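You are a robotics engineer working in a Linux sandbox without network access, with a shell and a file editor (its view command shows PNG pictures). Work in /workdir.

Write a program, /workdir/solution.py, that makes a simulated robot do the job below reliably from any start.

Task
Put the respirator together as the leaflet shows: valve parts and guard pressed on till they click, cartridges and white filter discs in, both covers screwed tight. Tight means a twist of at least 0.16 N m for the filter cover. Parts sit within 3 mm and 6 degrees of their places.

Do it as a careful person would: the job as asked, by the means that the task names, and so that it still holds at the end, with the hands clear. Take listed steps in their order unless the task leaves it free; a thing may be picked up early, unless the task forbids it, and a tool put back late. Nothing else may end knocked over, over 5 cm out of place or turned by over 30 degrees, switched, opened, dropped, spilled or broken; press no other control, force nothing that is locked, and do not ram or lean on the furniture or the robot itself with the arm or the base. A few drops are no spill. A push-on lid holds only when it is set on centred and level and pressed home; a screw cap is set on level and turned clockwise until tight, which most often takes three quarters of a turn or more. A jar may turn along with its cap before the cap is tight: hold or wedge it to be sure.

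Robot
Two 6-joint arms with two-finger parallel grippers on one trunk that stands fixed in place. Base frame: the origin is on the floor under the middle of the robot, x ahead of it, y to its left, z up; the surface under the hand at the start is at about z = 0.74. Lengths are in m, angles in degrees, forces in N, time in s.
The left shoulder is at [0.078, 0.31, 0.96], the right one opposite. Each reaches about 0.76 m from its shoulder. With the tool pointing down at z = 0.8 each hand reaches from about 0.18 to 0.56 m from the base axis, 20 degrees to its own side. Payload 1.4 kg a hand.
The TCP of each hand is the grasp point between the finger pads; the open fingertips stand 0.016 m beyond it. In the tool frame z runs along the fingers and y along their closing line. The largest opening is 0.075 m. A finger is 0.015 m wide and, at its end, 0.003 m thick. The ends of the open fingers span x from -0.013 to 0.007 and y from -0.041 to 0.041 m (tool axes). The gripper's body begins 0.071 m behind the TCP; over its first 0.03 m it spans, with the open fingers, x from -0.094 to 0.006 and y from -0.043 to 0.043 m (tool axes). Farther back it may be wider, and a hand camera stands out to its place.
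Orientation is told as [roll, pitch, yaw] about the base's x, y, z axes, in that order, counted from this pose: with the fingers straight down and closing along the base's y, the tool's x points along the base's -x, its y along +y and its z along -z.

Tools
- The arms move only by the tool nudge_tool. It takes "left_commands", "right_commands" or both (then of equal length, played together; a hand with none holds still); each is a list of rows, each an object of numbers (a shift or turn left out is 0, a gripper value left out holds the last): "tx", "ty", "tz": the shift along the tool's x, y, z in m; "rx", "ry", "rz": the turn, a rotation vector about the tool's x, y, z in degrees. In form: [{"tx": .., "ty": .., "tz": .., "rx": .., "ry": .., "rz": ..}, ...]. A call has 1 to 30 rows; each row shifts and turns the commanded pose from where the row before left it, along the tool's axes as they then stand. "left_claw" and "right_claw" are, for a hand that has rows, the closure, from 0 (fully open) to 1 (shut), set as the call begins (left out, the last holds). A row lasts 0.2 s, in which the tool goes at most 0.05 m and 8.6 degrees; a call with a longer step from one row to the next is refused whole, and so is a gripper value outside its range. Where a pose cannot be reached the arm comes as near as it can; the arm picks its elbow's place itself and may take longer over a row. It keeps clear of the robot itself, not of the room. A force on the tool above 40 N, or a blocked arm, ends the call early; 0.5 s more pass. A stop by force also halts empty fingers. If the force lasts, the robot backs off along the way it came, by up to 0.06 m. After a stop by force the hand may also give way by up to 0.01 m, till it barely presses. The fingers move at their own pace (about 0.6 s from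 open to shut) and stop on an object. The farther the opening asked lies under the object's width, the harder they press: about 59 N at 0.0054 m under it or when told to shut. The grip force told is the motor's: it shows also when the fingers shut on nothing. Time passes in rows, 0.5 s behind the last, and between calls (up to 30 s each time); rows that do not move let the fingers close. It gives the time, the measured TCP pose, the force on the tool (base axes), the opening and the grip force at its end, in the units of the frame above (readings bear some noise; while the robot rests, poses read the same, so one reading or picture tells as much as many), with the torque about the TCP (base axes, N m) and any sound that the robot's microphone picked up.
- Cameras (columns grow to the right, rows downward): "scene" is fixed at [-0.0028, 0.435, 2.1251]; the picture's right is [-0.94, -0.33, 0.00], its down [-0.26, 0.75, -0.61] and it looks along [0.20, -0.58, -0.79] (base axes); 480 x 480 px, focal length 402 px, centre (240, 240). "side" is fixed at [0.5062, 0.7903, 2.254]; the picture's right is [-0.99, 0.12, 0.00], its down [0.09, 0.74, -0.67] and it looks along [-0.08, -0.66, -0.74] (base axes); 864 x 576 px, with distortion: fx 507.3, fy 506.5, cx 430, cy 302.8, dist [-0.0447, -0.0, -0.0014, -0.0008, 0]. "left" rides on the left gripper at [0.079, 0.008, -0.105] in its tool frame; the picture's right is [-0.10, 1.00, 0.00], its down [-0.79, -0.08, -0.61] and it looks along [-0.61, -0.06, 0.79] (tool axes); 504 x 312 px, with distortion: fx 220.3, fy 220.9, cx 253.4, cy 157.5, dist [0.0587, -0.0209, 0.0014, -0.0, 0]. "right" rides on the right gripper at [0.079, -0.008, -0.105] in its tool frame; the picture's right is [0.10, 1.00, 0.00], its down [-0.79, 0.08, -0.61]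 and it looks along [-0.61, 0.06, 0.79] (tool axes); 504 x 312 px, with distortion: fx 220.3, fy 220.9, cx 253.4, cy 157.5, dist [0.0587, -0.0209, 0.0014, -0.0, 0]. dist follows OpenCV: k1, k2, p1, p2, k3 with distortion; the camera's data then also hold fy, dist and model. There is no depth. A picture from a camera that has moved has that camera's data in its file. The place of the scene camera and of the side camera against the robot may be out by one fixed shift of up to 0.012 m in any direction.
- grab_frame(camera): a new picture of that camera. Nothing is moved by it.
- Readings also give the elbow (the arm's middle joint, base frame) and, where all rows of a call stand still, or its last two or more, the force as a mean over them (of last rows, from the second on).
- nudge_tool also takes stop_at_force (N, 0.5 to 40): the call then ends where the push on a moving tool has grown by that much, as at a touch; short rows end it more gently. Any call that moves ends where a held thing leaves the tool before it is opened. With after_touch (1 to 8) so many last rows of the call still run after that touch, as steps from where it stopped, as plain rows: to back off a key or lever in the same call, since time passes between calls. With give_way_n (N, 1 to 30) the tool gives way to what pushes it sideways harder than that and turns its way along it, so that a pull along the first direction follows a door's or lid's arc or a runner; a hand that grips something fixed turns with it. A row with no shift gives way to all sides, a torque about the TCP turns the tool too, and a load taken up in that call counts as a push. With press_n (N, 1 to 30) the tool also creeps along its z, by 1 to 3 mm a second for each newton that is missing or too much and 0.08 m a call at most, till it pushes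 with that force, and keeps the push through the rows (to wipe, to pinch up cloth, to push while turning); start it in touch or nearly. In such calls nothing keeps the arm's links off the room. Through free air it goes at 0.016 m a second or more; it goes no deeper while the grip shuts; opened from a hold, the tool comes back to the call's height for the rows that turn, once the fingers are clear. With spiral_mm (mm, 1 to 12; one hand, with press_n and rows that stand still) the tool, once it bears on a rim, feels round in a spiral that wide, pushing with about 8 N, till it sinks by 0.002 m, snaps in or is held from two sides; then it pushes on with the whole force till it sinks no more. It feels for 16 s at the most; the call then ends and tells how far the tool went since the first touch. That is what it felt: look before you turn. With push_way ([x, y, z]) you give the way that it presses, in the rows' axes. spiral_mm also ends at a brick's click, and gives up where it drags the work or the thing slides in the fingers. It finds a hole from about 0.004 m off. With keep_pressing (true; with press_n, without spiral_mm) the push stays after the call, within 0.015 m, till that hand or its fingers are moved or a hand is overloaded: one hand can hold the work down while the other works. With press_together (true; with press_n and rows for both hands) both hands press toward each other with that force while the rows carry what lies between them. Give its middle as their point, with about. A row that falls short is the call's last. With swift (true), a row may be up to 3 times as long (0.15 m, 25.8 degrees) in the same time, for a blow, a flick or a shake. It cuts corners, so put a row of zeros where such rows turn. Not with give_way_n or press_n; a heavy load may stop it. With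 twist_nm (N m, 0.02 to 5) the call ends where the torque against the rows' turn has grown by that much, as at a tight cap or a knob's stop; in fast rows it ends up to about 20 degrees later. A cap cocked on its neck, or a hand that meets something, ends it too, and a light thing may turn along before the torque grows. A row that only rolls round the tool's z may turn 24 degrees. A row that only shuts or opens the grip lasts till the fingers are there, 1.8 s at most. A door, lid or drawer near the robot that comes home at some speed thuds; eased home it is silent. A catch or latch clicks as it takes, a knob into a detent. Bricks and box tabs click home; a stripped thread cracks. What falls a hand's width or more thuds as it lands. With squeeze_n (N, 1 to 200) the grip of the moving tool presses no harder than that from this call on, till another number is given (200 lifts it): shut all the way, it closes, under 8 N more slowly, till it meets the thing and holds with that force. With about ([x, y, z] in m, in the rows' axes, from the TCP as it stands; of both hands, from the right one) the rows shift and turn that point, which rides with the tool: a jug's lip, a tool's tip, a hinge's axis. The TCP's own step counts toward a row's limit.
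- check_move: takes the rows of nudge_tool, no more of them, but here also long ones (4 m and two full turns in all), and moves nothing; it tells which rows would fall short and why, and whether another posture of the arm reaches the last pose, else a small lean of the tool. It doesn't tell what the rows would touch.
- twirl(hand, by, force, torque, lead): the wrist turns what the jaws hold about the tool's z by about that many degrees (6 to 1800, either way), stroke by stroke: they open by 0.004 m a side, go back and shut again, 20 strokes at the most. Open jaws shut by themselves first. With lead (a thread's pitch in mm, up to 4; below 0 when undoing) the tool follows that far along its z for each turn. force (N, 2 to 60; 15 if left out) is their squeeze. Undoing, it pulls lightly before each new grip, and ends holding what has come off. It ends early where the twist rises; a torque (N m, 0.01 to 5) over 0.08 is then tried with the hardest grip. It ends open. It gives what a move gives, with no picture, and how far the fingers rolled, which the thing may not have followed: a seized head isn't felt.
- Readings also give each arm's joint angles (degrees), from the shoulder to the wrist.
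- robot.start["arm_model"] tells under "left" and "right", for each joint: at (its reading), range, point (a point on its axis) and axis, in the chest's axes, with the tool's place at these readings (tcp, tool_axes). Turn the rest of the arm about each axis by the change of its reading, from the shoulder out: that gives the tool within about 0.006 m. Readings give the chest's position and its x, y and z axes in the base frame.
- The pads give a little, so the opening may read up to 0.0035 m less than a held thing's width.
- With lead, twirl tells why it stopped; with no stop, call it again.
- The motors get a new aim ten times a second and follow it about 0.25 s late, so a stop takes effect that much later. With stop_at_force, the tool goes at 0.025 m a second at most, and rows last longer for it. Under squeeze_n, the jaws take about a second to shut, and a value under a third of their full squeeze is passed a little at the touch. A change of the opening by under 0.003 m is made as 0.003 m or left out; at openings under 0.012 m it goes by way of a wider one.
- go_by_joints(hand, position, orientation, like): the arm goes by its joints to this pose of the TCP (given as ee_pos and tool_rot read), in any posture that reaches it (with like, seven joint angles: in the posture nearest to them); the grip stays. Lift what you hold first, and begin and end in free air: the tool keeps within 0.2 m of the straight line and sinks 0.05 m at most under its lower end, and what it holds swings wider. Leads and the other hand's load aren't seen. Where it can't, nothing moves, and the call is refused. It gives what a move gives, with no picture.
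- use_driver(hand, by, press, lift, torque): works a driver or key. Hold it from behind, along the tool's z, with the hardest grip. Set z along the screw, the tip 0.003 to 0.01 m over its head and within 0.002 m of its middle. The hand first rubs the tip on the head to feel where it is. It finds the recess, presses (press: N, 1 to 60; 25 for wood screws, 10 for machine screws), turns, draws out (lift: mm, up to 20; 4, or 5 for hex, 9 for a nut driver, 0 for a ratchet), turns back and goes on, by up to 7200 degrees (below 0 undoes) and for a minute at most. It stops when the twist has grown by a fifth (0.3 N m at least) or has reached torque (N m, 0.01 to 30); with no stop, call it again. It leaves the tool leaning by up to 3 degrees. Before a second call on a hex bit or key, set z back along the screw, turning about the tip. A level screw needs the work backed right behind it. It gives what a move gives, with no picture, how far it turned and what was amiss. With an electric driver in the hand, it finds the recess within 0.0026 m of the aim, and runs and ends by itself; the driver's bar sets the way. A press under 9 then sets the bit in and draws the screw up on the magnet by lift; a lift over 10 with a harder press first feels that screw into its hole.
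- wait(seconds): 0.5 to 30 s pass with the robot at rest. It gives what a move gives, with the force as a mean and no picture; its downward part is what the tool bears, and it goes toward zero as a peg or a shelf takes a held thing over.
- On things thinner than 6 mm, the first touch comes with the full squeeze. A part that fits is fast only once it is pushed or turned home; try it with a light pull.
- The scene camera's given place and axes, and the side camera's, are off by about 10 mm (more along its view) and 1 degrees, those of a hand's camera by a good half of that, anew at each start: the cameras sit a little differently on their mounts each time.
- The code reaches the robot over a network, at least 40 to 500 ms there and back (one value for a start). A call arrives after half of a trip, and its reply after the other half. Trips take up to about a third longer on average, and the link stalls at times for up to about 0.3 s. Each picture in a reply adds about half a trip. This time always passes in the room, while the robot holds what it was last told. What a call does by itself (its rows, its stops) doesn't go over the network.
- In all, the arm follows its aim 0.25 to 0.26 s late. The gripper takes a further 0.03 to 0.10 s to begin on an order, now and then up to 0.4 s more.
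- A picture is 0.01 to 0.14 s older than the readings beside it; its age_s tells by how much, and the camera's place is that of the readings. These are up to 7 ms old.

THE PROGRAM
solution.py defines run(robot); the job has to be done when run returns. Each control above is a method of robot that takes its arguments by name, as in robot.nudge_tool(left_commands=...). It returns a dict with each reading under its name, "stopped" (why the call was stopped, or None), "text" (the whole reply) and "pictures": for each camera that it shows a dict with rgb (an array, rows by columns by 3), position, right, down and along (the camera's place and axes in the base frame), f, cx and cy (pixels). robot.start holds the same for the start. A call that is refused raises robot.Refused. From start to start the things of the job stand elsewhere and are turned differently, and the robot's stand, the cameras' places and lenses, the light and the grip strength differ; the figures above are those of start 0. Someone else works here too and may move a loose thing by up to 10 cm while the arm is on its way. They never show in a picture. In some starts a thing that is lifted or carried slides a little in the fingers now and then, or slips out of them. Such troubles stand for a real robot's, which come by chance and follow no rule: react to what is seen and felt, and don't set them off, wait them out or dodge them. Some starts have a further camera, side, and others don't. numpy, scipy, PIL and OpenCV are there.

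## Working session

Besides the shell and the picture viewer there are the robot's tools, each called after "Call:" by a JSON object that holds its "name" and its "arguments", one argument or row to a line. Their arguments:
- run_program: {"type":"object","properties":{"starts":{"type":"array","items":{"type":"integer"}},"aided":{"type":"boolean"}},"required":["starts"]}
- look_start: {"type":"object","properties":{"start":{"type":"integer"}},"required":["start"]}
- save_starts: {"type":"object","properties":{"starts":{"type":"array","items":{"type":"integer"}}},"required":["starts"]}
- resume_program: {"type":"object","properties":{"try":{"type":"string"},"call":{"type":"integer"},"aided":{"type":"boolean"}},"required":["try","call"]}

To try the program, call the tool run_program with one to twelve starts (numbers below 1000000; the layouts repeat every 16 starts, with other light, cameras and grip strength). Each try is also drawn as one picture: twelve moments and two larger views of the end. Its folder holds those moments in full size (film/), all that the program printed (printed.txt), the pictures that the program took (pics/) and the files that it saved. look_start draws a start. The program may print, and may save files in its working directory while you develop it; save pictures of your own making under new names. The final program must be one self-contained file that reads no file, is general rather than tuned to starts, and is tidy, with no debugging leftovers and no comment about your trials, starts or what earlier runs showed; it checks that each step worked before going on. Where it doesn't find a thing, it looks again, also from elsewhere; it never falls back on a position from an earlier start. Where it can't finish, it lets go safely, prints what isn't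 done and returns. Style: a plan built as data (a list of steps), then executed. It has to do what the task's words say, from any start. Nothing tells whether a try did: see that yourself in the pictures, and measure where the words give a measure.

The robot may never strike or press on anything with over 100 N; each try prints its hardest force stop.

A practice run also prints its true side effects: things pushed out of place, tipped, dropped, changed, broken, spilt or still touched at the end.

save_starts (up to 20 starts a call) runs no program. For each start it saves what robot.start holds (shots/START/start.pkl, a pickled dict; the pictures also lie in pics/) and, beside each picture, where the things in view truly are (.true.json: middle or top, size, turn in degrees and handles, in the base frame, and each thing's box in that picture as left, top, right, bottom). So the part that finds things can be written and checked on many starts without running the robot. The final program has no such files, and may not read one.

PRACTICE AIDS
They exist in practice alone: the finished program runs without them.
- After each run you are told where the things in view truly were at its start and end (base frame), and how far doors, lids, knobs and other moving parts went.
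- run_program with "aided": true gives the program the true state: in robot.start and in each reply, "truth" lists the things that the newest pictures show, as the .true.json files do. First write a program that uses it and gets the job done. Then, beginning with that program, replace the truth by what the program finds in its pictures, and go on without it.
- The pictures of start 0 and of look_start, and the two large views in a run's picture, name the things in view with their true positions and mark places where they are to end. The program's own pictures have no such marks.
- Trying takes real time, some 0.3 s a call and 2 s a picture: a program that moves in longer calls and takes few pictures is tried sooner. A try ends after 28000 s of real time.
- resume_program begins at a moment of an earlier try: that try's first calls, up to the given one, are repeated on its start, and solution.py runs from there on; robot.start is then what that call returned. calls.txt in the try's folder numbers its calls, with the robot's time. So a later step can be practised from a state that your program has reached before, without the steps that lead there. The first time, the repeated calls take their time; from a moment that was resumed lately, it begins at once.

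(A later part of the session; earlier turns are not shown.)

```bash
cd /workdir && wc -l src/*.py dev/*.py && cat src/a_geom.py src/b_shapes.py
```

```text
   146 src/a_geom.py
   156 src/b_shapes.py
   183 src/c_filter.py
   204 src/d_sight.py
   115 src/e_find.py
   143 src/f_move.py
   171 src/g_scene.py
   221 src/h_plan.py
    13 dev/an1.py
    17 dev/an2.py
   207 dev/ba.py
    20 dev/ba1.py
    13 dev/ba2.py
    30 dev/bl.py
     7 dev/build.py
    19 dev/cam0.py
    15 dev/crop.py
    12 dev/dl.py
    33 dev/fing.py
    62 dev/fing2.py
    28 dev/hooks.py
    27 dev/kfit.py
    32 dev/kin.py
    13 dev/kin0.py
    37 dev/lib0.py
    15 dev/m1.py
     9 dev/mk.py
    14 dev/mont.py
    15 dev/show.py
    15 dev/t.py
    15 dev/t_det.py
    13 dev/t_det2.py
    44 dev/t_ekf.py
    15 dev/t_face.py
    48 dev/t_plan.py
    16 dev/t_ring.py
    38 dev/t_sur.py
     4 dev/v1.py
    15 dev/v2.py
    15 dev/v3.py
    17 dev/v4.py
    29 dev/x1.py
    18 dev/x2.py
    20 dev/x3.py
   137 dev/xlib.py
    20 dev/zoom1.py
  2456 total
"""Puts the respirator together as its leaflet shows.

The hand cameras find the parts by colour and pattern and measure them by fitting
their outlines. One Kalman filter holds the parts' poses together with the errors of
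the arms and cameras, so each picture also tells where the fingers truly are.
The job is the list PLAN at the end of this file; run() works through it.
"""
from collections import namedtuple
from itertools import product

import cv2
import numpy as np
from scipy.ndimage import gaussian_filter1d
from scipy.spatial import cKDTree
from scipy.spatial.transform import Rotation

MM = 0.001
DEG = np.pi / 180
UP = np.array([0.0, 0.0, 1.0])
HANDS = ("left", "right")
SIDE = {"left": 1, "right": -1}
OTHER = {"left": "right", "right": "left"}


# ---------------------------------------------------------------- poses

def norm(v):
    return float(np.linalg.norm(v))


def skew(v):
    return np.array([[0, -v[2], v[1]], [v[2], 0, -v[0]], [-v[1], v[0], 0]])


def rot(v):
    """The rotation matrix of a rotation vector."""
    angle = norm(v)
    if angle < 1e-12:
        return np.eye(3)
    k = skew(np.asarray(v) / angle)
    return np.eye(3) + np.sin(angle) * k + (1 - np.cos(angle)) * k @ k


def rotvec(matrix):
    return Rotation.from_matrix(matrix).as_rotvec()


def turn_onto(a, b):
    """The least rotation that takes the unit vector a to the unit vector b."""
    axis = np.cross(a, b)
    return rot(axis / max(norm(axis), 1e-12) * np.arctan2(norm(axis), a @ b))


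class Pose:
    """A rigid motion: a rotation R, then a shift t."""

    def __init__(self, t=(0, 0, 0), R=None):
        self.t = np.array(t, float)
        self.R = np.eye(3) if R is None else R

    def __matmul__(self, other):
        return Pose(self.t + self.R @ other.t, self.R @ other.R)

    def __call__(self, points):
        return np.asarray(points) @ self.R.T + self.t

    def inv(self):
        return Pose(-self.R.T @ self.t, self.R.T)

    def shifted(self, shift):
        return Pose(self.t + shift, self.R)

    def nudged(self, step):
        """Shifted by step[:3] and turned about its own origin by step[3:]."""
        return Pose(self.t + step[:3], rot(step[3:]) @ self.R)

    def step_to(self, other):
        return np.r_[other.t - self.t, rotvec(other.R @ self.R.T)]


POINTING_DOWN = np.diag([-1.0, 1.0, -1.0])


def tool_axes(heading, lean):
    """Fingers down, leaning by 'lean' toward the compass direction 'heading'."""
    return rot(UP * heading) @ rot([0, -lean, 0]) @ POINTING_DOWN


# ---------------------------------------------------------------- the arms' geometry

JOINT_ZERO = np.array([0, 0, 90, 0, 90, 0]) * DEG
JOINT_LOW = np.array([-148, -88, 2, -88, 2, -118]) * DEG
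JOINT_HIGH = np.array([173, 118, 175, 88, 178, 118]) * DEG
JOINT_POINTS = np.array([[0.06, 0, 0], [0.08, 0, 0], [0.08, 0, 0.264],
                         [0.325, 0, 0.324], [0.399, 0, 0.324], [0.4343, 0, 0.324]])
TCP_AT_ZERO = Pose([0.5653, 0, 0.28], np.array([[0.0, 0, 1], [0, 1, 0], [-1, 0, 0]]))
UPPER_ARM = 0.264
FOREARM = np.hypot(0.245, 0.06)
FOREARM_SLANT = np.arctan2(0.06, 0.245)


def arm_base(hand):
    return np.array([0, 0.3 * SIDE[hand], 0.96])


def forward(hand, q):
    """The tool's pose, its Jacobian and the joints' places at the joint angles q."""
    s = SIDE[hand]
    axes = np.array([[0, 0, -s], [0, 1, 0], [0, 1, 0], [0, 1, 0], [0, 0, s], [-s, 0, 0]], float)
    link = Pose(arm_base(hand))
    points, ways = [], []
    for point, axis, angle in zip(JOINT_POINTS, axes, q - JOINT_ZERO):
        points.append(link(point))
        ways.append(link.R @ axis)
        turn = rot(axis * angle)
        link = link @ Pose(point - turn @ point, turn)
    tool = link @ TCP_AT_ZERO
    points, ways = np.array(points), np.array(ways)
    return tool, np.vstack([np.cross(ways, tool.t - points).T, ways.T]), points


def inverse(hand, tool):
    """The joint angles (elbow up) for a tool pose, and how much stretch the arm has left."""
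    s = SIDE[hand]
    flange = tool @ TCP_AT_ZERO.inv()
    wrist = flange(JOINT_POINTS[4]) - arm_base(hand) - JOINT_POINTS[0]
    azimuth = np.arctan2(wrist[1], wrist[0])
    axes = rot(-UP * azimuth) @ flange.R
    pitch = np.arctan2(-axes[2, 0], axes[0, 0])
    swing = np.arcsin(np.clip(axes[1, 0], -1, 1))
    roll = np.arctan2(-axes[1, 2], axes[1, 1])
    out = np.hypot(wrist[0], wrist[1]) - 0.02 - 0.074 * np.cos(pitch)
    up = wrist[2] + 0.074 * np.sin(pitch)
    span = np.hypot(out, up)
    bend = np.arccos(np.clip((span ** 2 - UPPER_ARM ** 2 - FOREARM ** 2) / (2 * UPPER_ARM * FOREARM), -1, 1))
    shoulder = np.arctan2(out, up) - np.arctan2(FOREARM * np.sin(bend), UPPER_ARM + FOREARM * np.cos(bend))
    elbow = bend - np.pi / 2 + FOREARM_SLANT
    q = np.array([-s * azimuth, shoulder, elbow, pitch - shoulder - elbow, s * swing, -s * roll])
    return q + JOINT_ZERO, UPPER_ARM + FOREARM - span


def read_pose(reply, hand):
    turn = Rotation.from_euler("xyz", reply[hand + "_tool_rot"], degrees=True).as_matrix()
    return Pose(reply[hand + "_ee_pos"], turn @ POINTING_DOWN)



# ---------------------------------------------------------------- the things' shapes

TABLE_Z, BOARD_Z, STAND_Z = 0.740, 0.748, 0.7565
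BOARD_HALF = np.array([0.15, 0.33])
BOARD_STANDS = (((-0.095, 0.075), 0.021), ((-0.05, 0.265), 0.02), ((-0.05, -0.265), 0.02))   # places and radii
LEAFLET_LEAN = 34 * DEG
BODY_FRONT, BODY_TOP = 0.155, 0.835

# Each stuff with the mix of red, green and blue that falls off at its border.
# Where two stuffs meet, the one listed first tells what to look for.
DARK = (-0.33, -0.33, -0.33)
STUFFS = {"b": (-1, 0, 1),        # blue
          "o": (1, -1, 0),        # orange
          "t": (-1, 0.5, 0.5),    # teal
          "r": DARK,              # the cartridge's rings and the seat's holes
          "c": (0.6, -0.5, -0.6),  # the cartridge's brown band
          "w": (-0.3, 0, 1),      # white
          "n": DARK,              # inside the facepiece's tubes
          "k": DARK,              # black
          "m": (-0.45, 0, 0.8),   # metal
          "d": (-1, 0, 0.5),      # the facepiece's grey dome
          "x": (0, 0, 0)}         # anything else
ELSE = len(STUFFS) - 1
CONTRAST = np.array(list(STUFFS.values()), np.float32)


class Lathe:
    """A turned solid. Its profile lists (radius, height) in mm, with a stuff for each stretch;
    'rims' are the corners and 'walls' the stretches that show as outlines; 'fine' rims show only from near."""

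    def __init__(self, profile, stuffs, rims=(), walls=(), at=(0, 0, 0), stretch=1.0, fine=()):
        self.profile = np.array(profile, float) * MM
        self.stuffs = np.array([list(STUFFS).index(s) for s in stuffs])
        self.rims, self.walls, self.fine = list(rims), walls, list(fine)
        self.at = np.array(at, float) * MM
        self.scale = np.array([1, stretch, 1])
        self.r0, self.z0 = self.profile[:-1].T
        run, rise = np.diff(self.profile, axis=0).T
        self.rise = np.where(rise == 0, 1e-6, rise)
        self.slope = run / self.rise

    def hit(self, eye, rays):
        """How far along each ray it is met first, and the stuff there."""
        c, d = (eye - self.at) / self.scale, rays / self.scale
        radius, growth = self.r0 + self.slope * (c[2] - self.z0), self.slope * d[:, 2:]
        a = (d[:, :2] ** 2).sum(1, keepdims=True) - growth ** 2
        b = d[:, :2] @ c[:2, None] - radius * growth
        with np.errstate(all="ignore"):
            root = np.sqrt(b ** 2 - a * (c[:2] @ c[:2] - radius ** 2))
            t = np.stack([(-b - root) / a, (root - b) / a])
            share = (c[2] + t * d[:, 2:] - self.z0) / self.rise
            t = np.where((t > 0) & (share >= 0) & (share <= 1), t, np.inf).min(0)
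        return t.min(1), self.stuffs[t.argmin(1)]

    def outline(self, eye, spacing):
        """Points on its rims and silhouettes as seen from the eye, with their tangents."""
        points, tangents = [np.zeros((0, 3))], [np.zeros((0, 3))]
        near = spacing < 5 * MM * np.sqrt(abs(eye[2]) / norm(eye))
        for radius, z in self.profile[self.rims + self.fine if near else self.rims]:
            a = np.linspace(0, 2 * np.pi, int(np.clip(2 * np.pi * radius / spacing, 10, 72)), False)
            points.append(np.c_[radius * np.cos(a), radius * np.sin(a), z + 0 * a])
            tangents.append(np.c_[-np.sin(a), np.cos(a), 0 * a])
        c = eye - self.at
        for i in self.walls:
            cosine = (self.r0[i] + self.slope[i] * (c[2] - self.z0[i])) / max(np.hypot(c[0], c[1]), 1e-6)
            count = int(np.clip(abs(self.rise[i]) / spacing, 1, 12))
            up = (np.arange(count) + 0.5) / count * self.rise[i]
            for side in (1, -1) if abs(cosine) < 1 else ():
                a = np.arctan2(c[1], c[0]) + side * np.arccos(cosine)
                along = np.array([self.slope[i] * np.cos(a), self.slope[i] * np.sin(a), 1])
                points.append([self.r0[i] * np.cos(a), self.r0[i] * np.sin(a), self.z0[i]] + np.outer(up, along))
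                tangents.append(np.tile(along, (count, 1)))
        return np.vstack(points) + self.at, np.vstack(tangents)


def valve_disc(radius, stuff):
    return [Lathe([(0, 12), (6.3, 12), (6.3, 0.8), (radius, 0.8), (radius, 0), (0, 0)], stuff * 5, [1, 3], [1])]


def drum(radius, low, high, stuffs):
    return [Lathe([(0, high), (radius, high), (radius, low), (0, low)], stuffs, [1, 2], [1])]


def mound(radius, height, at, stretch):
    a = np.array([90, 60, 35, 15, 0]) * DEG
    profile = np.c_[radius * np.cos(a), height * np.sin(a)].tolist() + [(radius, -at[2])]
    return Lathe(profile, "ddddd", at=at, stretch=stretch)


CUP_AT = [np.array([48.0, 10.1, 76.4]), np.array([-48.0, 10.1, 76.4])]
PORT_AT = np.array([0, -51.6, 55.5])
PORT, CUPS = ("port",), ("first cup", "second cup")
SITES = {site: at * [MM, MM, 0] for site, at in zip(PORT + CUPS, [PORT_AT] + CUP_AT)}
RING_RADII = (5, 10, 15, 20, 24.4)
SHAPES = {
    "facepiece": [Lathe([(0, -26), (29.7, -26), (29.7, 0), (31.1, 0), (31.1, -26.2), (22, -34), (22, -60)],
                        "nnkkkk", [2, 3, 4], [3], at) for at in CUP_AT]
    + [Lathe([(0, -7), (12.4, -7), (12.4, 0), (16.2, 0), (16.2, -6.2), (19.5, -6.2), (19.5, -45)],
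             "nnkkkk", [2, 3, 5], [3, 5], PORT_AT),
       mound(56.4, 35.3, (0, -15.5, 12.3), 0.93), mound(38.4, 56.8, (0, 15.8, 0.4), 1.42)],
    "seat": [Lathe([(0, 22), (2.7, 22), (2.7, 14), (15, 14), (15, 5), (11.5, 5), (11.5, 0), (0, 0)], "w" * 7, [3, 4, 6], [3, 5])]
    + [Lathe([(0, 14.05), (2.8, 14.05)], "r", [1], at=(9 * np.cos(a), 9 * np.sin(a), 0)) for a in np.arange(6) * 60 * DEG],
    "orange": valve_disc(13.3, "o"),
    "guard": drum(19.6, 0, 32.6, "kkk"),
    "blue": valve_disc(15.7, "b"),
    "cartridge": [Lathe([(0, 26)] + [(r + d, 26) for r in RING_RADII for d in (-1, 1)] + [(28.4, 26), (28.6, 23), (28.6, 3), (28.6, 0), (0, 0)],
                        "mr" * 5 + "mmcmx", range(11, 14), [12], fine=range(3, 11))],
    "white": drum(28.1, 0, 2.8, "www"),
    "cover": [Lathe([(0, 31.9), (25.2, 31.9), (34.6, 31.9), (34.6, 0), (31.5, 0)], "xttt", [1, 2, 3], [2])],
}
RADIUS = {"facepiece": 0.085, "seat": 0.015, "orange": 0.0135, "guard": 0.02, "blue": 0.016,
          "cartridge": 0.029, "white": 0.0285, "cover": 0.035}
HEIGHT = {"facepiece": 0.078, "seat": 0.022, "orange": 0.012, "guard": 0.034, "blue": 0.012,
          "cartridge": 0.026, "white": 0.006, "cover": 0.033}
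# Discs that cover the facepiece seen from above: centre and radius in mm, and whether it stands on them.
FOOTPRINT = [((0, -13, 0), 56, True), ((0, 35, 0), 36, True), (PORT_AT, 20, False)] + [(at, 35, False) for at in CUP_AT]
NAMES = {"facepiece": "facepiece", "seat": "valve seat", "orange": "orange valve disc", "guard": "valve guard",
         "blue": "blue valve disc", "cartridge": "cartridge", "white": "white filter disc", "cover": "filter cover"}

# The right hand's two fingers in mm, with y counted outward from the finger's inner face:
# the edges that its camera sees, and the other corners.
FINGER_EDGES = np.array([
    [[-30.14, 0.25, -13.63], [-7.53, -0.04, 13.23], [3.88, 0.17, 14.04], [5.58, 2.04, 13.04],
     [4.61, 7.58, -13.64], [4.44, 19.8, -42.6]],
    [[-26.88, 0.38, -10.78], [-6.53, -0.04, 13.73], [5.0, 0.05, 14.33], [5.84, 1.87, 13.45],
     [6.6, 6.54, -14.96], [7.72, 17.55, -43.87]]])
FINGER_BACK = np.array([[-59, 0, -47], [-59, 10, -47], [6, 0, -66], [6, 24, -66], [6, 22, -48], [-59, 0, -66]])


def finger_points(hand, which, opening, corners):
    """Corners of a finger in the tool's frame."""
    points = np.array(corners) * MM + [0, opening / 2, 0]
    return points * [1, (1 - 2 * which) * SIDE[hand], 1]


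def box(low, high):
    return np.array([[x, y, z] for x in (low[0], high[0]) for y in (low[1], high[1]) for z in (low[2], high[2])]) * MM


def hand_hulls(hand, opening):
    """Convex lumps that make up a hand, in the tool's frame: fingers, carriage, rail, motor and camera."""
    lumps = []
    for which, edges in enumerate(FINGER_EDGES):
        lumps.append(finger_points(hand, which, opening, np.vstack([edges[:5], [[6, 0, -14]]])))
        lumps.append(finger_points(hand, which, opening, np.vstack([edges[[0, 4, 5]], [[6, 0, -14]], FINGER_BACK])))
    half = opening / 2 / MM + 26
    return lumps + [box((-88, -half, -75), (6, half, -47)), box((-94, -43, -101), (6, 43, -66)),
                    box((-74, -30, -170), (-14, 30, -101)), box((66, -24, -133), (101, 24, -100))]


def filled(lump, steps=5):
    """Points all over a convex lump."""
    i, j = np.triu_indices(len(lump), 1)
    shares = np.arange(1, steps)[:, None, None] / steps
    return np.vstack([lump, (lump[i] * shares + lump[j] * (1 - shares)).reshape(-1, 3)])
```

```bash
cd /workdir && cat src/c_filter.py src/d_sight.py
```

```text
# ---------------------------------------------------------------- what is known, and how well

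JOINT_PLAY = np.array([0.15, 0, 0, 0, 0.08, 0.06]) * DEG
JOINT_DOUBT = np.array([1.5, 3, 3, 3, 1.5, 4]) * DEG


def doubt(shift_mm, turn_deg):
    """Six standard deviations; each argument is one number or three."""
    return np.r_[np.ones(3) * shift_mm * MM, np.ones(3) * turn_deg * DEG]


DRIFT = doubt(1.2, 0.2)


def camera_mount(hand):
    s = -SIDE[hand]
    axes = np.array([[0.098 * s, 0.995, 0], [-0.787, 0.077 * s, -0.612], [-0.609, 0.060 * s, 0.791]])
    return Pose([0.079, -0.008 * s, -0.105], Rotation.from_matrix(axes.T).as_matrix())


def carried(jacobian, offset):
    """The Jacobian of a frame that rides at this offset on another."""
    return np.vstack([jacobian[:3] - skew(offset) @ jacobian[3:], jacobian[3:]])


def turned(R, jacobian):
    return np.vstack([R @ jacobian[:3], R @ jacobian[3:]])


class Frame:
    """Something whose pose against its parent (None: the base) is estimated."""

    def __init__(self, belief, pose, sigmas, parent=None):
        self.belief, self.local, self.parent = belief, pose, parent
        self.slot = belief.enrol(self, sigmas)

    def correct(self, step):
        self.local = self.local.nudged(step)

    @property
    def pose(self):
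        return self.parent.pose @ self.local if self.parent else self.local

    def locate(self):
        """Its pose in the base frame, and how that changes with the filter's state."""
        base, jacobian = self.parent.locate() if self.parent else (Pose(), self.belief.blank())
        pose = base @ self.local
        jacobian = carried(jacobian, pose.t - base.t)
        jacobian[:, self.slot] += turned(base.R, np.eye(6))
        return pose, jacobian

    def against(self, frame):
        """The same in another frame's axes."""
        pose, jacobian = self.locate()
        if frame is None:
            return pose, jacobian
        base, other = frame.locate()
        return base.inv() @ pose, turned(base.R.T, jacobian - carried(other, pose.t - base.t))

    def spread(self, frame=None):
        jacobian = self.against(frame)[1]
        return jacobian @ self.belief.cov @ jacobian.T

    def hand_to(self, parent):
        """From now on it rides on another parent."""
        self.local, jacobian = self.against(parent)
        self.parent = parent
        change = np.eye(len(self.belief.cov))
        change[self.slot] = jacobian
        self.belief.cov = change @ self.belief.cov @ change.T

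    def loosen(self, sigmas):
        """It may have moved by about this much along its parent's axes."""
        self.belief.cov[self.slot, self.slot] += np.diag(sigmas ** 2)

    def restart(self, pose, sigmas, parent=None):
        self.local, self.parent = pose, parent
        self.belief.cov[self.slot, :] = self.belief.cov[:, self.slot] = 0
        self.loosen(sigmas)


class Tool(Frame):
    """Where a hand truly is: its joints' readings, their offsets, their play and a slow drift."""

    def __init__(self, belief, hand, q):
        self.belief, self.hand, self.parent = belief, hand, None
        self.slot = belief.enrol(self, np.r_[JOINT_DOUBT, DRIFT])
        self.q, self.play, self.error = q, np.zeros(6), np.zeros(12)
        self.opening = 0.075
        self.camera = Frame(belief, camera_mount(hand), doubt(5, 0.6), self)

    def correct(self, step):
        self.error = self.error + step

    @property
    def pose(self):
        return forward(self.hand, self.q + self.error[:6] - self.play)[0].nudged(self.error[6:])

    def locate(self):
        pose, by_joint, _ = forward(self.hand, self.q + self.error[:6] - self.play)
        jacobian = self.belief.blank()
        jacobian[:, self.slot] = np.hstack([by_joint, np.eye(6)])
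        return pose.nudged(self.error[6:]), jacobian

    def loosen(self, sigmas):
        self.belief.cov[self.slot, self.slot] += np.diag(np.r_[np.zeros(6), sigmas ** 2])

    def moved_to(self, q):
        kept = np.exp(-norm(q - self.q) / 0.8)
        self.play = np.clip(self.play + q - self.q, -JOINT_PLAY, JOINT_PLAY)
        self.q = q
        drift = slice(self.slot.start + 6, self.slot.stop)
        self.error[6:] *= kept
        self.belief.cov[drift, :] *= kept
        self.belief.cov[:, drift] *= kept
        self.loosen(DRIFT * np.sqrt(1 - kept ** 2))

    def joints_for(self, pose):
        """What the joints read when the hand is truly at this pose, and the stretch left."""
        q, stretch = inverse(self.hand, pose.nudged(-self.error[6:]))
        return q - self.error[:6] + self.play, stretch


class Part(Frame):
    """A part of the respirator; its frame lies in the middle of its foot."""

    def __init__(self, belief, kind):
        super().__init__(belief, Pose(), np.zeros(6))
        self.kind = kind
        self.seen = 0       # in how many pictures since it was found; 0 while its place is unknown
        self.missed = 0     # in how many pictures in a row it should have shown, and did not
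        self.site = None    # where on the facepiece it has been fitted
        self.tight = False

    @property
    def middle(self):
        return self.pose(UP * HEIGHT[self.kind] / 2)


class Belief:
    """An extended Kalman filter over all frames."""

    def __init__(self):
        self.cov = np.zeros((0, 0))
        self.frames = []

    @property
    def parts(self):
        """The parts whose places are known."""
        return [frame for frame in self.frames if isinstance(frame, Part) and frame.seen]

    def snapshot(self):
        return self.cov.copy(), [dict(vars(frame)) for frame in self.frames]

    def restore(self, snapshot):
        self.cov = snapshot[0]
        for frame, state in zip(self.frames, snapshot[1]):
            vars(frame).update(state)

    def blank(self):
        return np.zeros((6, len(self.cov)))

    def enrol(self, frame, sigmas):
        slot = slice(len(self.cov), len(self.cov) + len(sigmas))
        self.cov = np.pad(self.cov, (0, len(sigmas)))
        self.cov[slot, slot] = np.diag(sigmas ** 2)
        self.frames.append(frame)
        return slot

    def observe(self, thing, frame, pose, rows, values=0.0):
        """Takes in that rows @ (the step from 'pose' to the thing's pose in the frame) = values, give or take 1."""
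        total = np.zeros(len(self.cov))
        for _ in range(2):
            now, jacobian = thing.against(frame)
            H = rows @ jacobian
            gain = np.linalg.solve(H @ self.cov @ H.T + np.eye(len(H)), H @ self.cov).T
            step = gain @ (values - rows @ pose.step_to(now) + H @ total) - total
            for each in self.frames:
                each.correct(step[each.slot])
            total += step
        rest = np.eye(len(self.cov)) - gain @ H
        self.cov = rest @ self.cov @ rest.T + gain @ gain.T

# ---------------------------------------------------------------- measuring in pictures

def sample(image, pixels, how=cv2.INTER_LINEAR):
    return cv2.remap(image, pixels.astype(np.float32), None, how, borderMode=cv2.BORDER_REPLICATE)


class View:
    """One picture of a hand camera."""

    def __init__(self, tool, picture, tools):
        self.tool, self.camera, self.belief = tool, tool.camera, tool.belief
        self.rgb = picture["rgb"].astype(np.float32)
        self.size = np.array(self.rgb.shape[1::-1])
        self.focal = np.array([picture["f"], picture.get("fy", picture["f"])])
        self.centre = np.array([picture["cx"], picture["cy"]]) - 0.5
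        self.dist = np.array(picture.get("dist", np.zeros(5)), float)
        self.tools, self.q = tools, tool.q
        self.blind = np.zeros(self.rgb.shape[:2], np.uint8)

    @property
    def eye(self):
        """Where the camera was, by what is known of the arm now."""
        return forward(self.tool.hand, self.q + self.tool.error[:6])[0] @ self.camera.local

    def project(self, points):
        """Pixels of points given in the camera's frame."""
        x, y = np.moveaxis(points[..., :2] / np.maximum(points[..., 2:], 0.004), -1, 0)
        k1, k2, p1, p2, k3 = self.dist
        r = np.minimum(x * x + y * y, 2.2)
        scale = 1 + r * (k1 + r * (k2 + r * k3)) + np.clip(2 * (p1 * y + p2 * x), -0.02, 0.02)
        return np.stack([x * scale + p2 * r, y * scale + p1 * r], -1) * self.focal + self.centre

    def rays(self, pixels):
        """Directions in the camera's frame."""
        rays = np.c_[(pixels - self.centre) / self.focal, np.ones(len(pixels))]
        for _ in range(4):
            rays[:, :2] += (pixels - self.project(rays)) / self.focal
        return rays

    def flow(self, pose, points):
        """Pixels of a thing's points, and how they move with a step of its pose in the camera's frame."""
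        pixels = self.project(pose(points))
        moves = [self.project(pose.nudged(step * 1e-5)(points)) - pixels for step in np.eye(6)]
        return pixels, np.stack(moves, -1) * 1e5

    def mask_hands(self):
        """Blinds the picture where a hand or the other arm is in the way."""
        self.blind[:] = 0
        to_camera = self.camera.pose.inv()
        for tool in self.tools:
            lumps = hand_hulls(tool.hand, tool.opening)
            if tool is self.tool:
                lumps = map(tool.pose, lumps[:4] + [box((-94, -62, -130), (7, 62, -60))])
            else:
                joints = forward(tool.hand, tool.q + tool.error[:6])[2]
                cube = box((-35,) * 3, (35,) * 3)
                lumps = [*map(tool.pose, lumps + [box((-10, -30, -150), (100, 30, -85))]),
                         *(np.vstack([joints[i] + cube, joints[j] + cube]) for i, j in ((1, 2), (2, 3), (3, 5)))]
            for lump in lumps:
                points = to_camera(filled(lump, 6))
                points = points[points[:, 2] > 0.008]
                if len(points) > 2:
                    cv2.fillConvexPoly(self.blind, cv2.convexHull(self.project(points).round().astype(np.int32)), 1)
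        self.blind[[0, -1]] = self.blind[:, [0, -1]] = 1
        self.blind = cv2.dilate(self.blind, np.ones((7, 7), np.uint8))

    def open_at(self, pixels):
        return sample(self.blind, pixels.reshape(len(pixels), -1, 2), cv2.INTER_NEAREST).reshape(pixels.shape[:-1]) == 0

    def cast(self, rays, own=None, own_pose=None):
        """For rays in the camera's frame: how far they go, what stuff they meet and whether it is the own part's."""
        far, stuff, mine = np.full(len(rays), np.inf), np.full(len(rays), ELSE), np.zeros(len(rays), bool)
        units = rays / np.linalg.norm(rays, axis=1, keepdims=True)
        to_camera = self.camera.pose.inv()
        for part in self.belief.parts:
            pose = own_pose if part is own else to_camera @ part.pose
            middle = pose(UP * HEIGHT[part.kind] / 2)
            near = np.flatnonzero(middle @ middle - (units @ middle) ** 2 < RADIUS[part.kind] ** 2 * 1.2
                                  + HEIGHT[part.kind] ** 2 / 4)
            for lathe in SHAPES[part.kind] if len(near) else ():
                t, met = lathe.hit(pose.inv().t, rays[near] @ pose.R)
                first = t < far[near]
                far[near[first]], stuff[near[first]], mine[near[first]] = t[first], met[first], part is own
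        return far, stuff, mine

    def normals(self, pose, points, tangents):
        along = self.project(pose(points + 1e-5 * tangents)) - self.project(pose(points))
        return along[:, ::-1] * [1, -1] / np.maximum(np.linalg.norm(along, axis=1, keepdims=True), 1e-12)

    def outline(self, part, pose):
        """The borders of a part that should show at this pose in the camera's frame: their points,
        their normals in the picture, pointing away from the telling stuff, and that stuff."""
        spacing = 3 * max(pose.t[2], 0.08) / self.focal[0]
        points, tangents = map(np.vstack, zip(*[lathe.outline(pose.inv().t, spacing) for lathe in SHAPES[part.kind]]))
        pixels, normals = self.project(pose(points)), self.normals(pose, points, tangents)
        inside = (pose(points)[:, 2] > 0.02) & (np.abs(pixels - self.centre) < self.size / 2 + 20).all(1)
        points, pixels, normals = points[inside], pixels[inside], normals[inside]
        if not len(points):
            return points, normals, np.zeros(0, int)
        rays = np.vstack([pose(points), self.rays(pixels - 0.3 * normals), self.rays(pixels + 0.3 * normals)])
        far, stuff, mine = (each.reshape(3, -1) for each in self.cast(rays, part, pose))
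        behind = stuff[1] < stuff[2]
        shown = (far[0] > 0.992) & (stuff[1] != stuff[2]) & (mine[1] | mine[2])
        return points[shown], np.where(behind[:, None], normals, -normals)[shown], stuff[1:].min(0)[shown]

    def snap(self, pose, spread, points, normals, stuffs):
        """The step, among those that the spread allows, which lays an outline best onto the picture."""
        some = slice(None, None, 1 + len(points) // 90)
        points, normals, stuffs = points[some], normals[some], stuffs[some]
        pixels, flow = self.flow(pose, points)
        root = np.linalg.cholesky(spread + 1e-12 * np.eye(6))
        _, sizes, modes = np.linalg.svd((flow @ root).reshape(-1, 6) / np.sqrt(len(points)), full_matrices=False)
        steps, sizes = root @ modes[:4].T / sizes[:4], sizes[:4]
        best, reach = np.zeros(4), np.minimum(3.5 * sizes, 45)
        while reach.max() > 1.6:
            pitch = 1.0
            while np.prod(2 * (reach // pitch) + 1) > 2500:
                pitch *= 1.2
            grid = np.meshgrid(*[np.arange(-(r // pitch), r // pitch + 1) * pitch for r in reach])
            tries = best + np.stack(grid, -1).reshape(-1, 4)
            places = pixels + np.einsum("nij,hj->hni", flow @ steps, tries)
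            soft = cv2.GaussianBlur(self.rgb, (0, 0), 0.6 * pitch)
            aside = normals * max(1.2, 0.8 * pitch)
            fall = ((sample(soft, places - aside) - sample(soft, places + aside)) * CONTRAST[stuffs]).sum(-1)
            score = (np.tanh(fall / 20) * self.open_at(places)).mean(1) - 0.004 * ((tries / sizes) ** 2).sum(1)
            best, reach = tries[score.argmax()], np.minimum(reach, 1.5 * pitch)
        return steps @ best

    def borders(self, pixels, normals, stuffs, reach):
        """How far along each normal the nearest fitting border lies, and how strong it is."""
        offsets = np.arange(-reach - 1.5, reach + 1.6, 0.25)
        places = pixels[:, None] + offsets[:, None] * normals[:, None]
        profile = (sample(self.rgb, places, cv2.INTER_CUBIC) * CONTRAST[stuffs][:, None]).sum(-1)
        fall = -4 * gaussian_filter1d(profile, 2.5, axis=1, order=1, mode="nearest")[:, 5:-5]
        before, at, after = fall[:, :-2], fall[:, 1:-1], fall[:, 2:]
        offsets = offsets[6:-6]
        score = np.where((at > before) & (at >= after), at, 0) * np.exp(-0.5 * (offsets / reach) ** 2)
        pick = np.arange(len(score)), score.argmax(1)
        bend = np.minimum(before[pick] - 2 * at[pick] + after[pick], -1e-6)
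        found = offsets[pick[1]] + np.clip(0.125 * (before[pick] - after[pick]) / bend, -0.2, 0.2)
        return found, np.where(score[pick] > 2, at[pick], 0)

    def fit(self, thing, outline, sigmas=None, least=None):
        """Lays an outline onto the picture and tells the filter if enough of it is found: the more,
        the less sure its place was. Returns whether it was, or None where too little of it is in sight.
        With sigmas, it is sought only that far from its place; least is the share of it that must show."""
        prior = thing.against(self.camera)[0]
        if sigmas is None:
            spread = thing.spread(self.camera)
        else:
            root = turned(self.camera.pose.R.T, np.diag(sigmas))
            spread = root @ root.T
        points, normals, stuffs = outline(prior)
        if len(points) < 10 or self.open_at(self.project(prior(points))).sum() < 10:
            return None
        flow = self.flow(prior, points)[1].reshape(-1, 6)
        least = least or np.interp(np.sqrt(np.mean(np.sum(flow @ spread * flow, 1))), [1.5, 5], [0.55, 0.72])
        step = self.snap(prior, spread, points, normals, stuffs)
        points, normals, stuffs = outline(prior.nudged(step))
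        if len(points) < 10:
            return None
        certainty = np.linalg.inv(spread + 1e-12 * np.eye(6))
        for reach in (3, 2.5, 1.75, 1.5):
            pose = prior.nudged(step)
            pixels, flow = self.flow(pose, points)
            offsets, strength = self.borders(pixels, normals, stuffs, reach)
            shown = self.open_at(pixels)
            # Besides the pose, each stuff may look a little too wide, and the whole a little shifted.
            slack = np.c_[(stuffs[:, None] == np.unique(stuffs)) * 0.35, normals * 0.2]
            rows = np.c_[np.einsum("ni,nij->nj", normals, flow), slack]
            weights = shown * np.clip(strength / 12, 0, 1) ** 2 / 0.45 ** 2 / (1 + (offsets / (0.35 * reach)) ** 2)
            A, b = rows.T * weights @ rows, rows.T * weights @ offsets
            through = A[:6, 6:] @ np.linalg.inv(A[6:, 6:] + np.eye(slack.shape[1]))
            A, b = A[:6, :6] - through @ A[6:, :6], b[:6] - through @ b[6:]
            step = step + np.linalg.solve(A + certainty, b - certainty @ step)
        if shown.sum() < max(10, 0.25 * len(shown)):
            return None
        self.share = np.mean(((strength > 2.5) & (np.abs(offsets) < 1.1))[shown])
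        if step @ certainty @ step > 45 or self.share < least:
            return False
        sizes, ways = np.linalg.eigh(A)
        sizes = np.sqrt(np.maximum(sizes, 1e-3))
        self.belief.observe(thing, self.camera, pose, (ways * sizes).T, ways.T @ b / sizes)
        return True

    def measure(self, part, sigmas=None, least=None):
        return self.fit(part, lambda pose: self.outline(part, pose), sigmas, least)

    def measure_fingers(self):
        """The empty, open fingers tell how the camera sits on its hand."""
        tool = self.tool
        stations = np.r_[np.linspace(0.05, 0.95, 14), 1.2, 1.5, 1.8, 2.5, np.linspace(3.08, 3.9, 8), np.linspace(4.1, 4.9, 12)]
        points, tangents = [], []
        for which, edges in enumerate(FINGER_EDGES):
            corners = finger_points(tool.hand, which, tool.opening, edges)
            along = np.diff(corners, axis=0)[stations.astype(int)]
            points.append(corners[stations.astype(int)] + along * (stations % 1)[:, None])
            tangents.append(along * (1 - 2 * which) * SIDE[tool.hand])
        points, tangents = np.vstack(points), np.vstack(tangents)
        black = np.full(len(points), list(STUFFS).index("k"))
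        self.blind[:] = 0
        self.fit(tool, lambda pose: (points, self.normals(pose, points, tangents), black))
        self.mask_hands()
```

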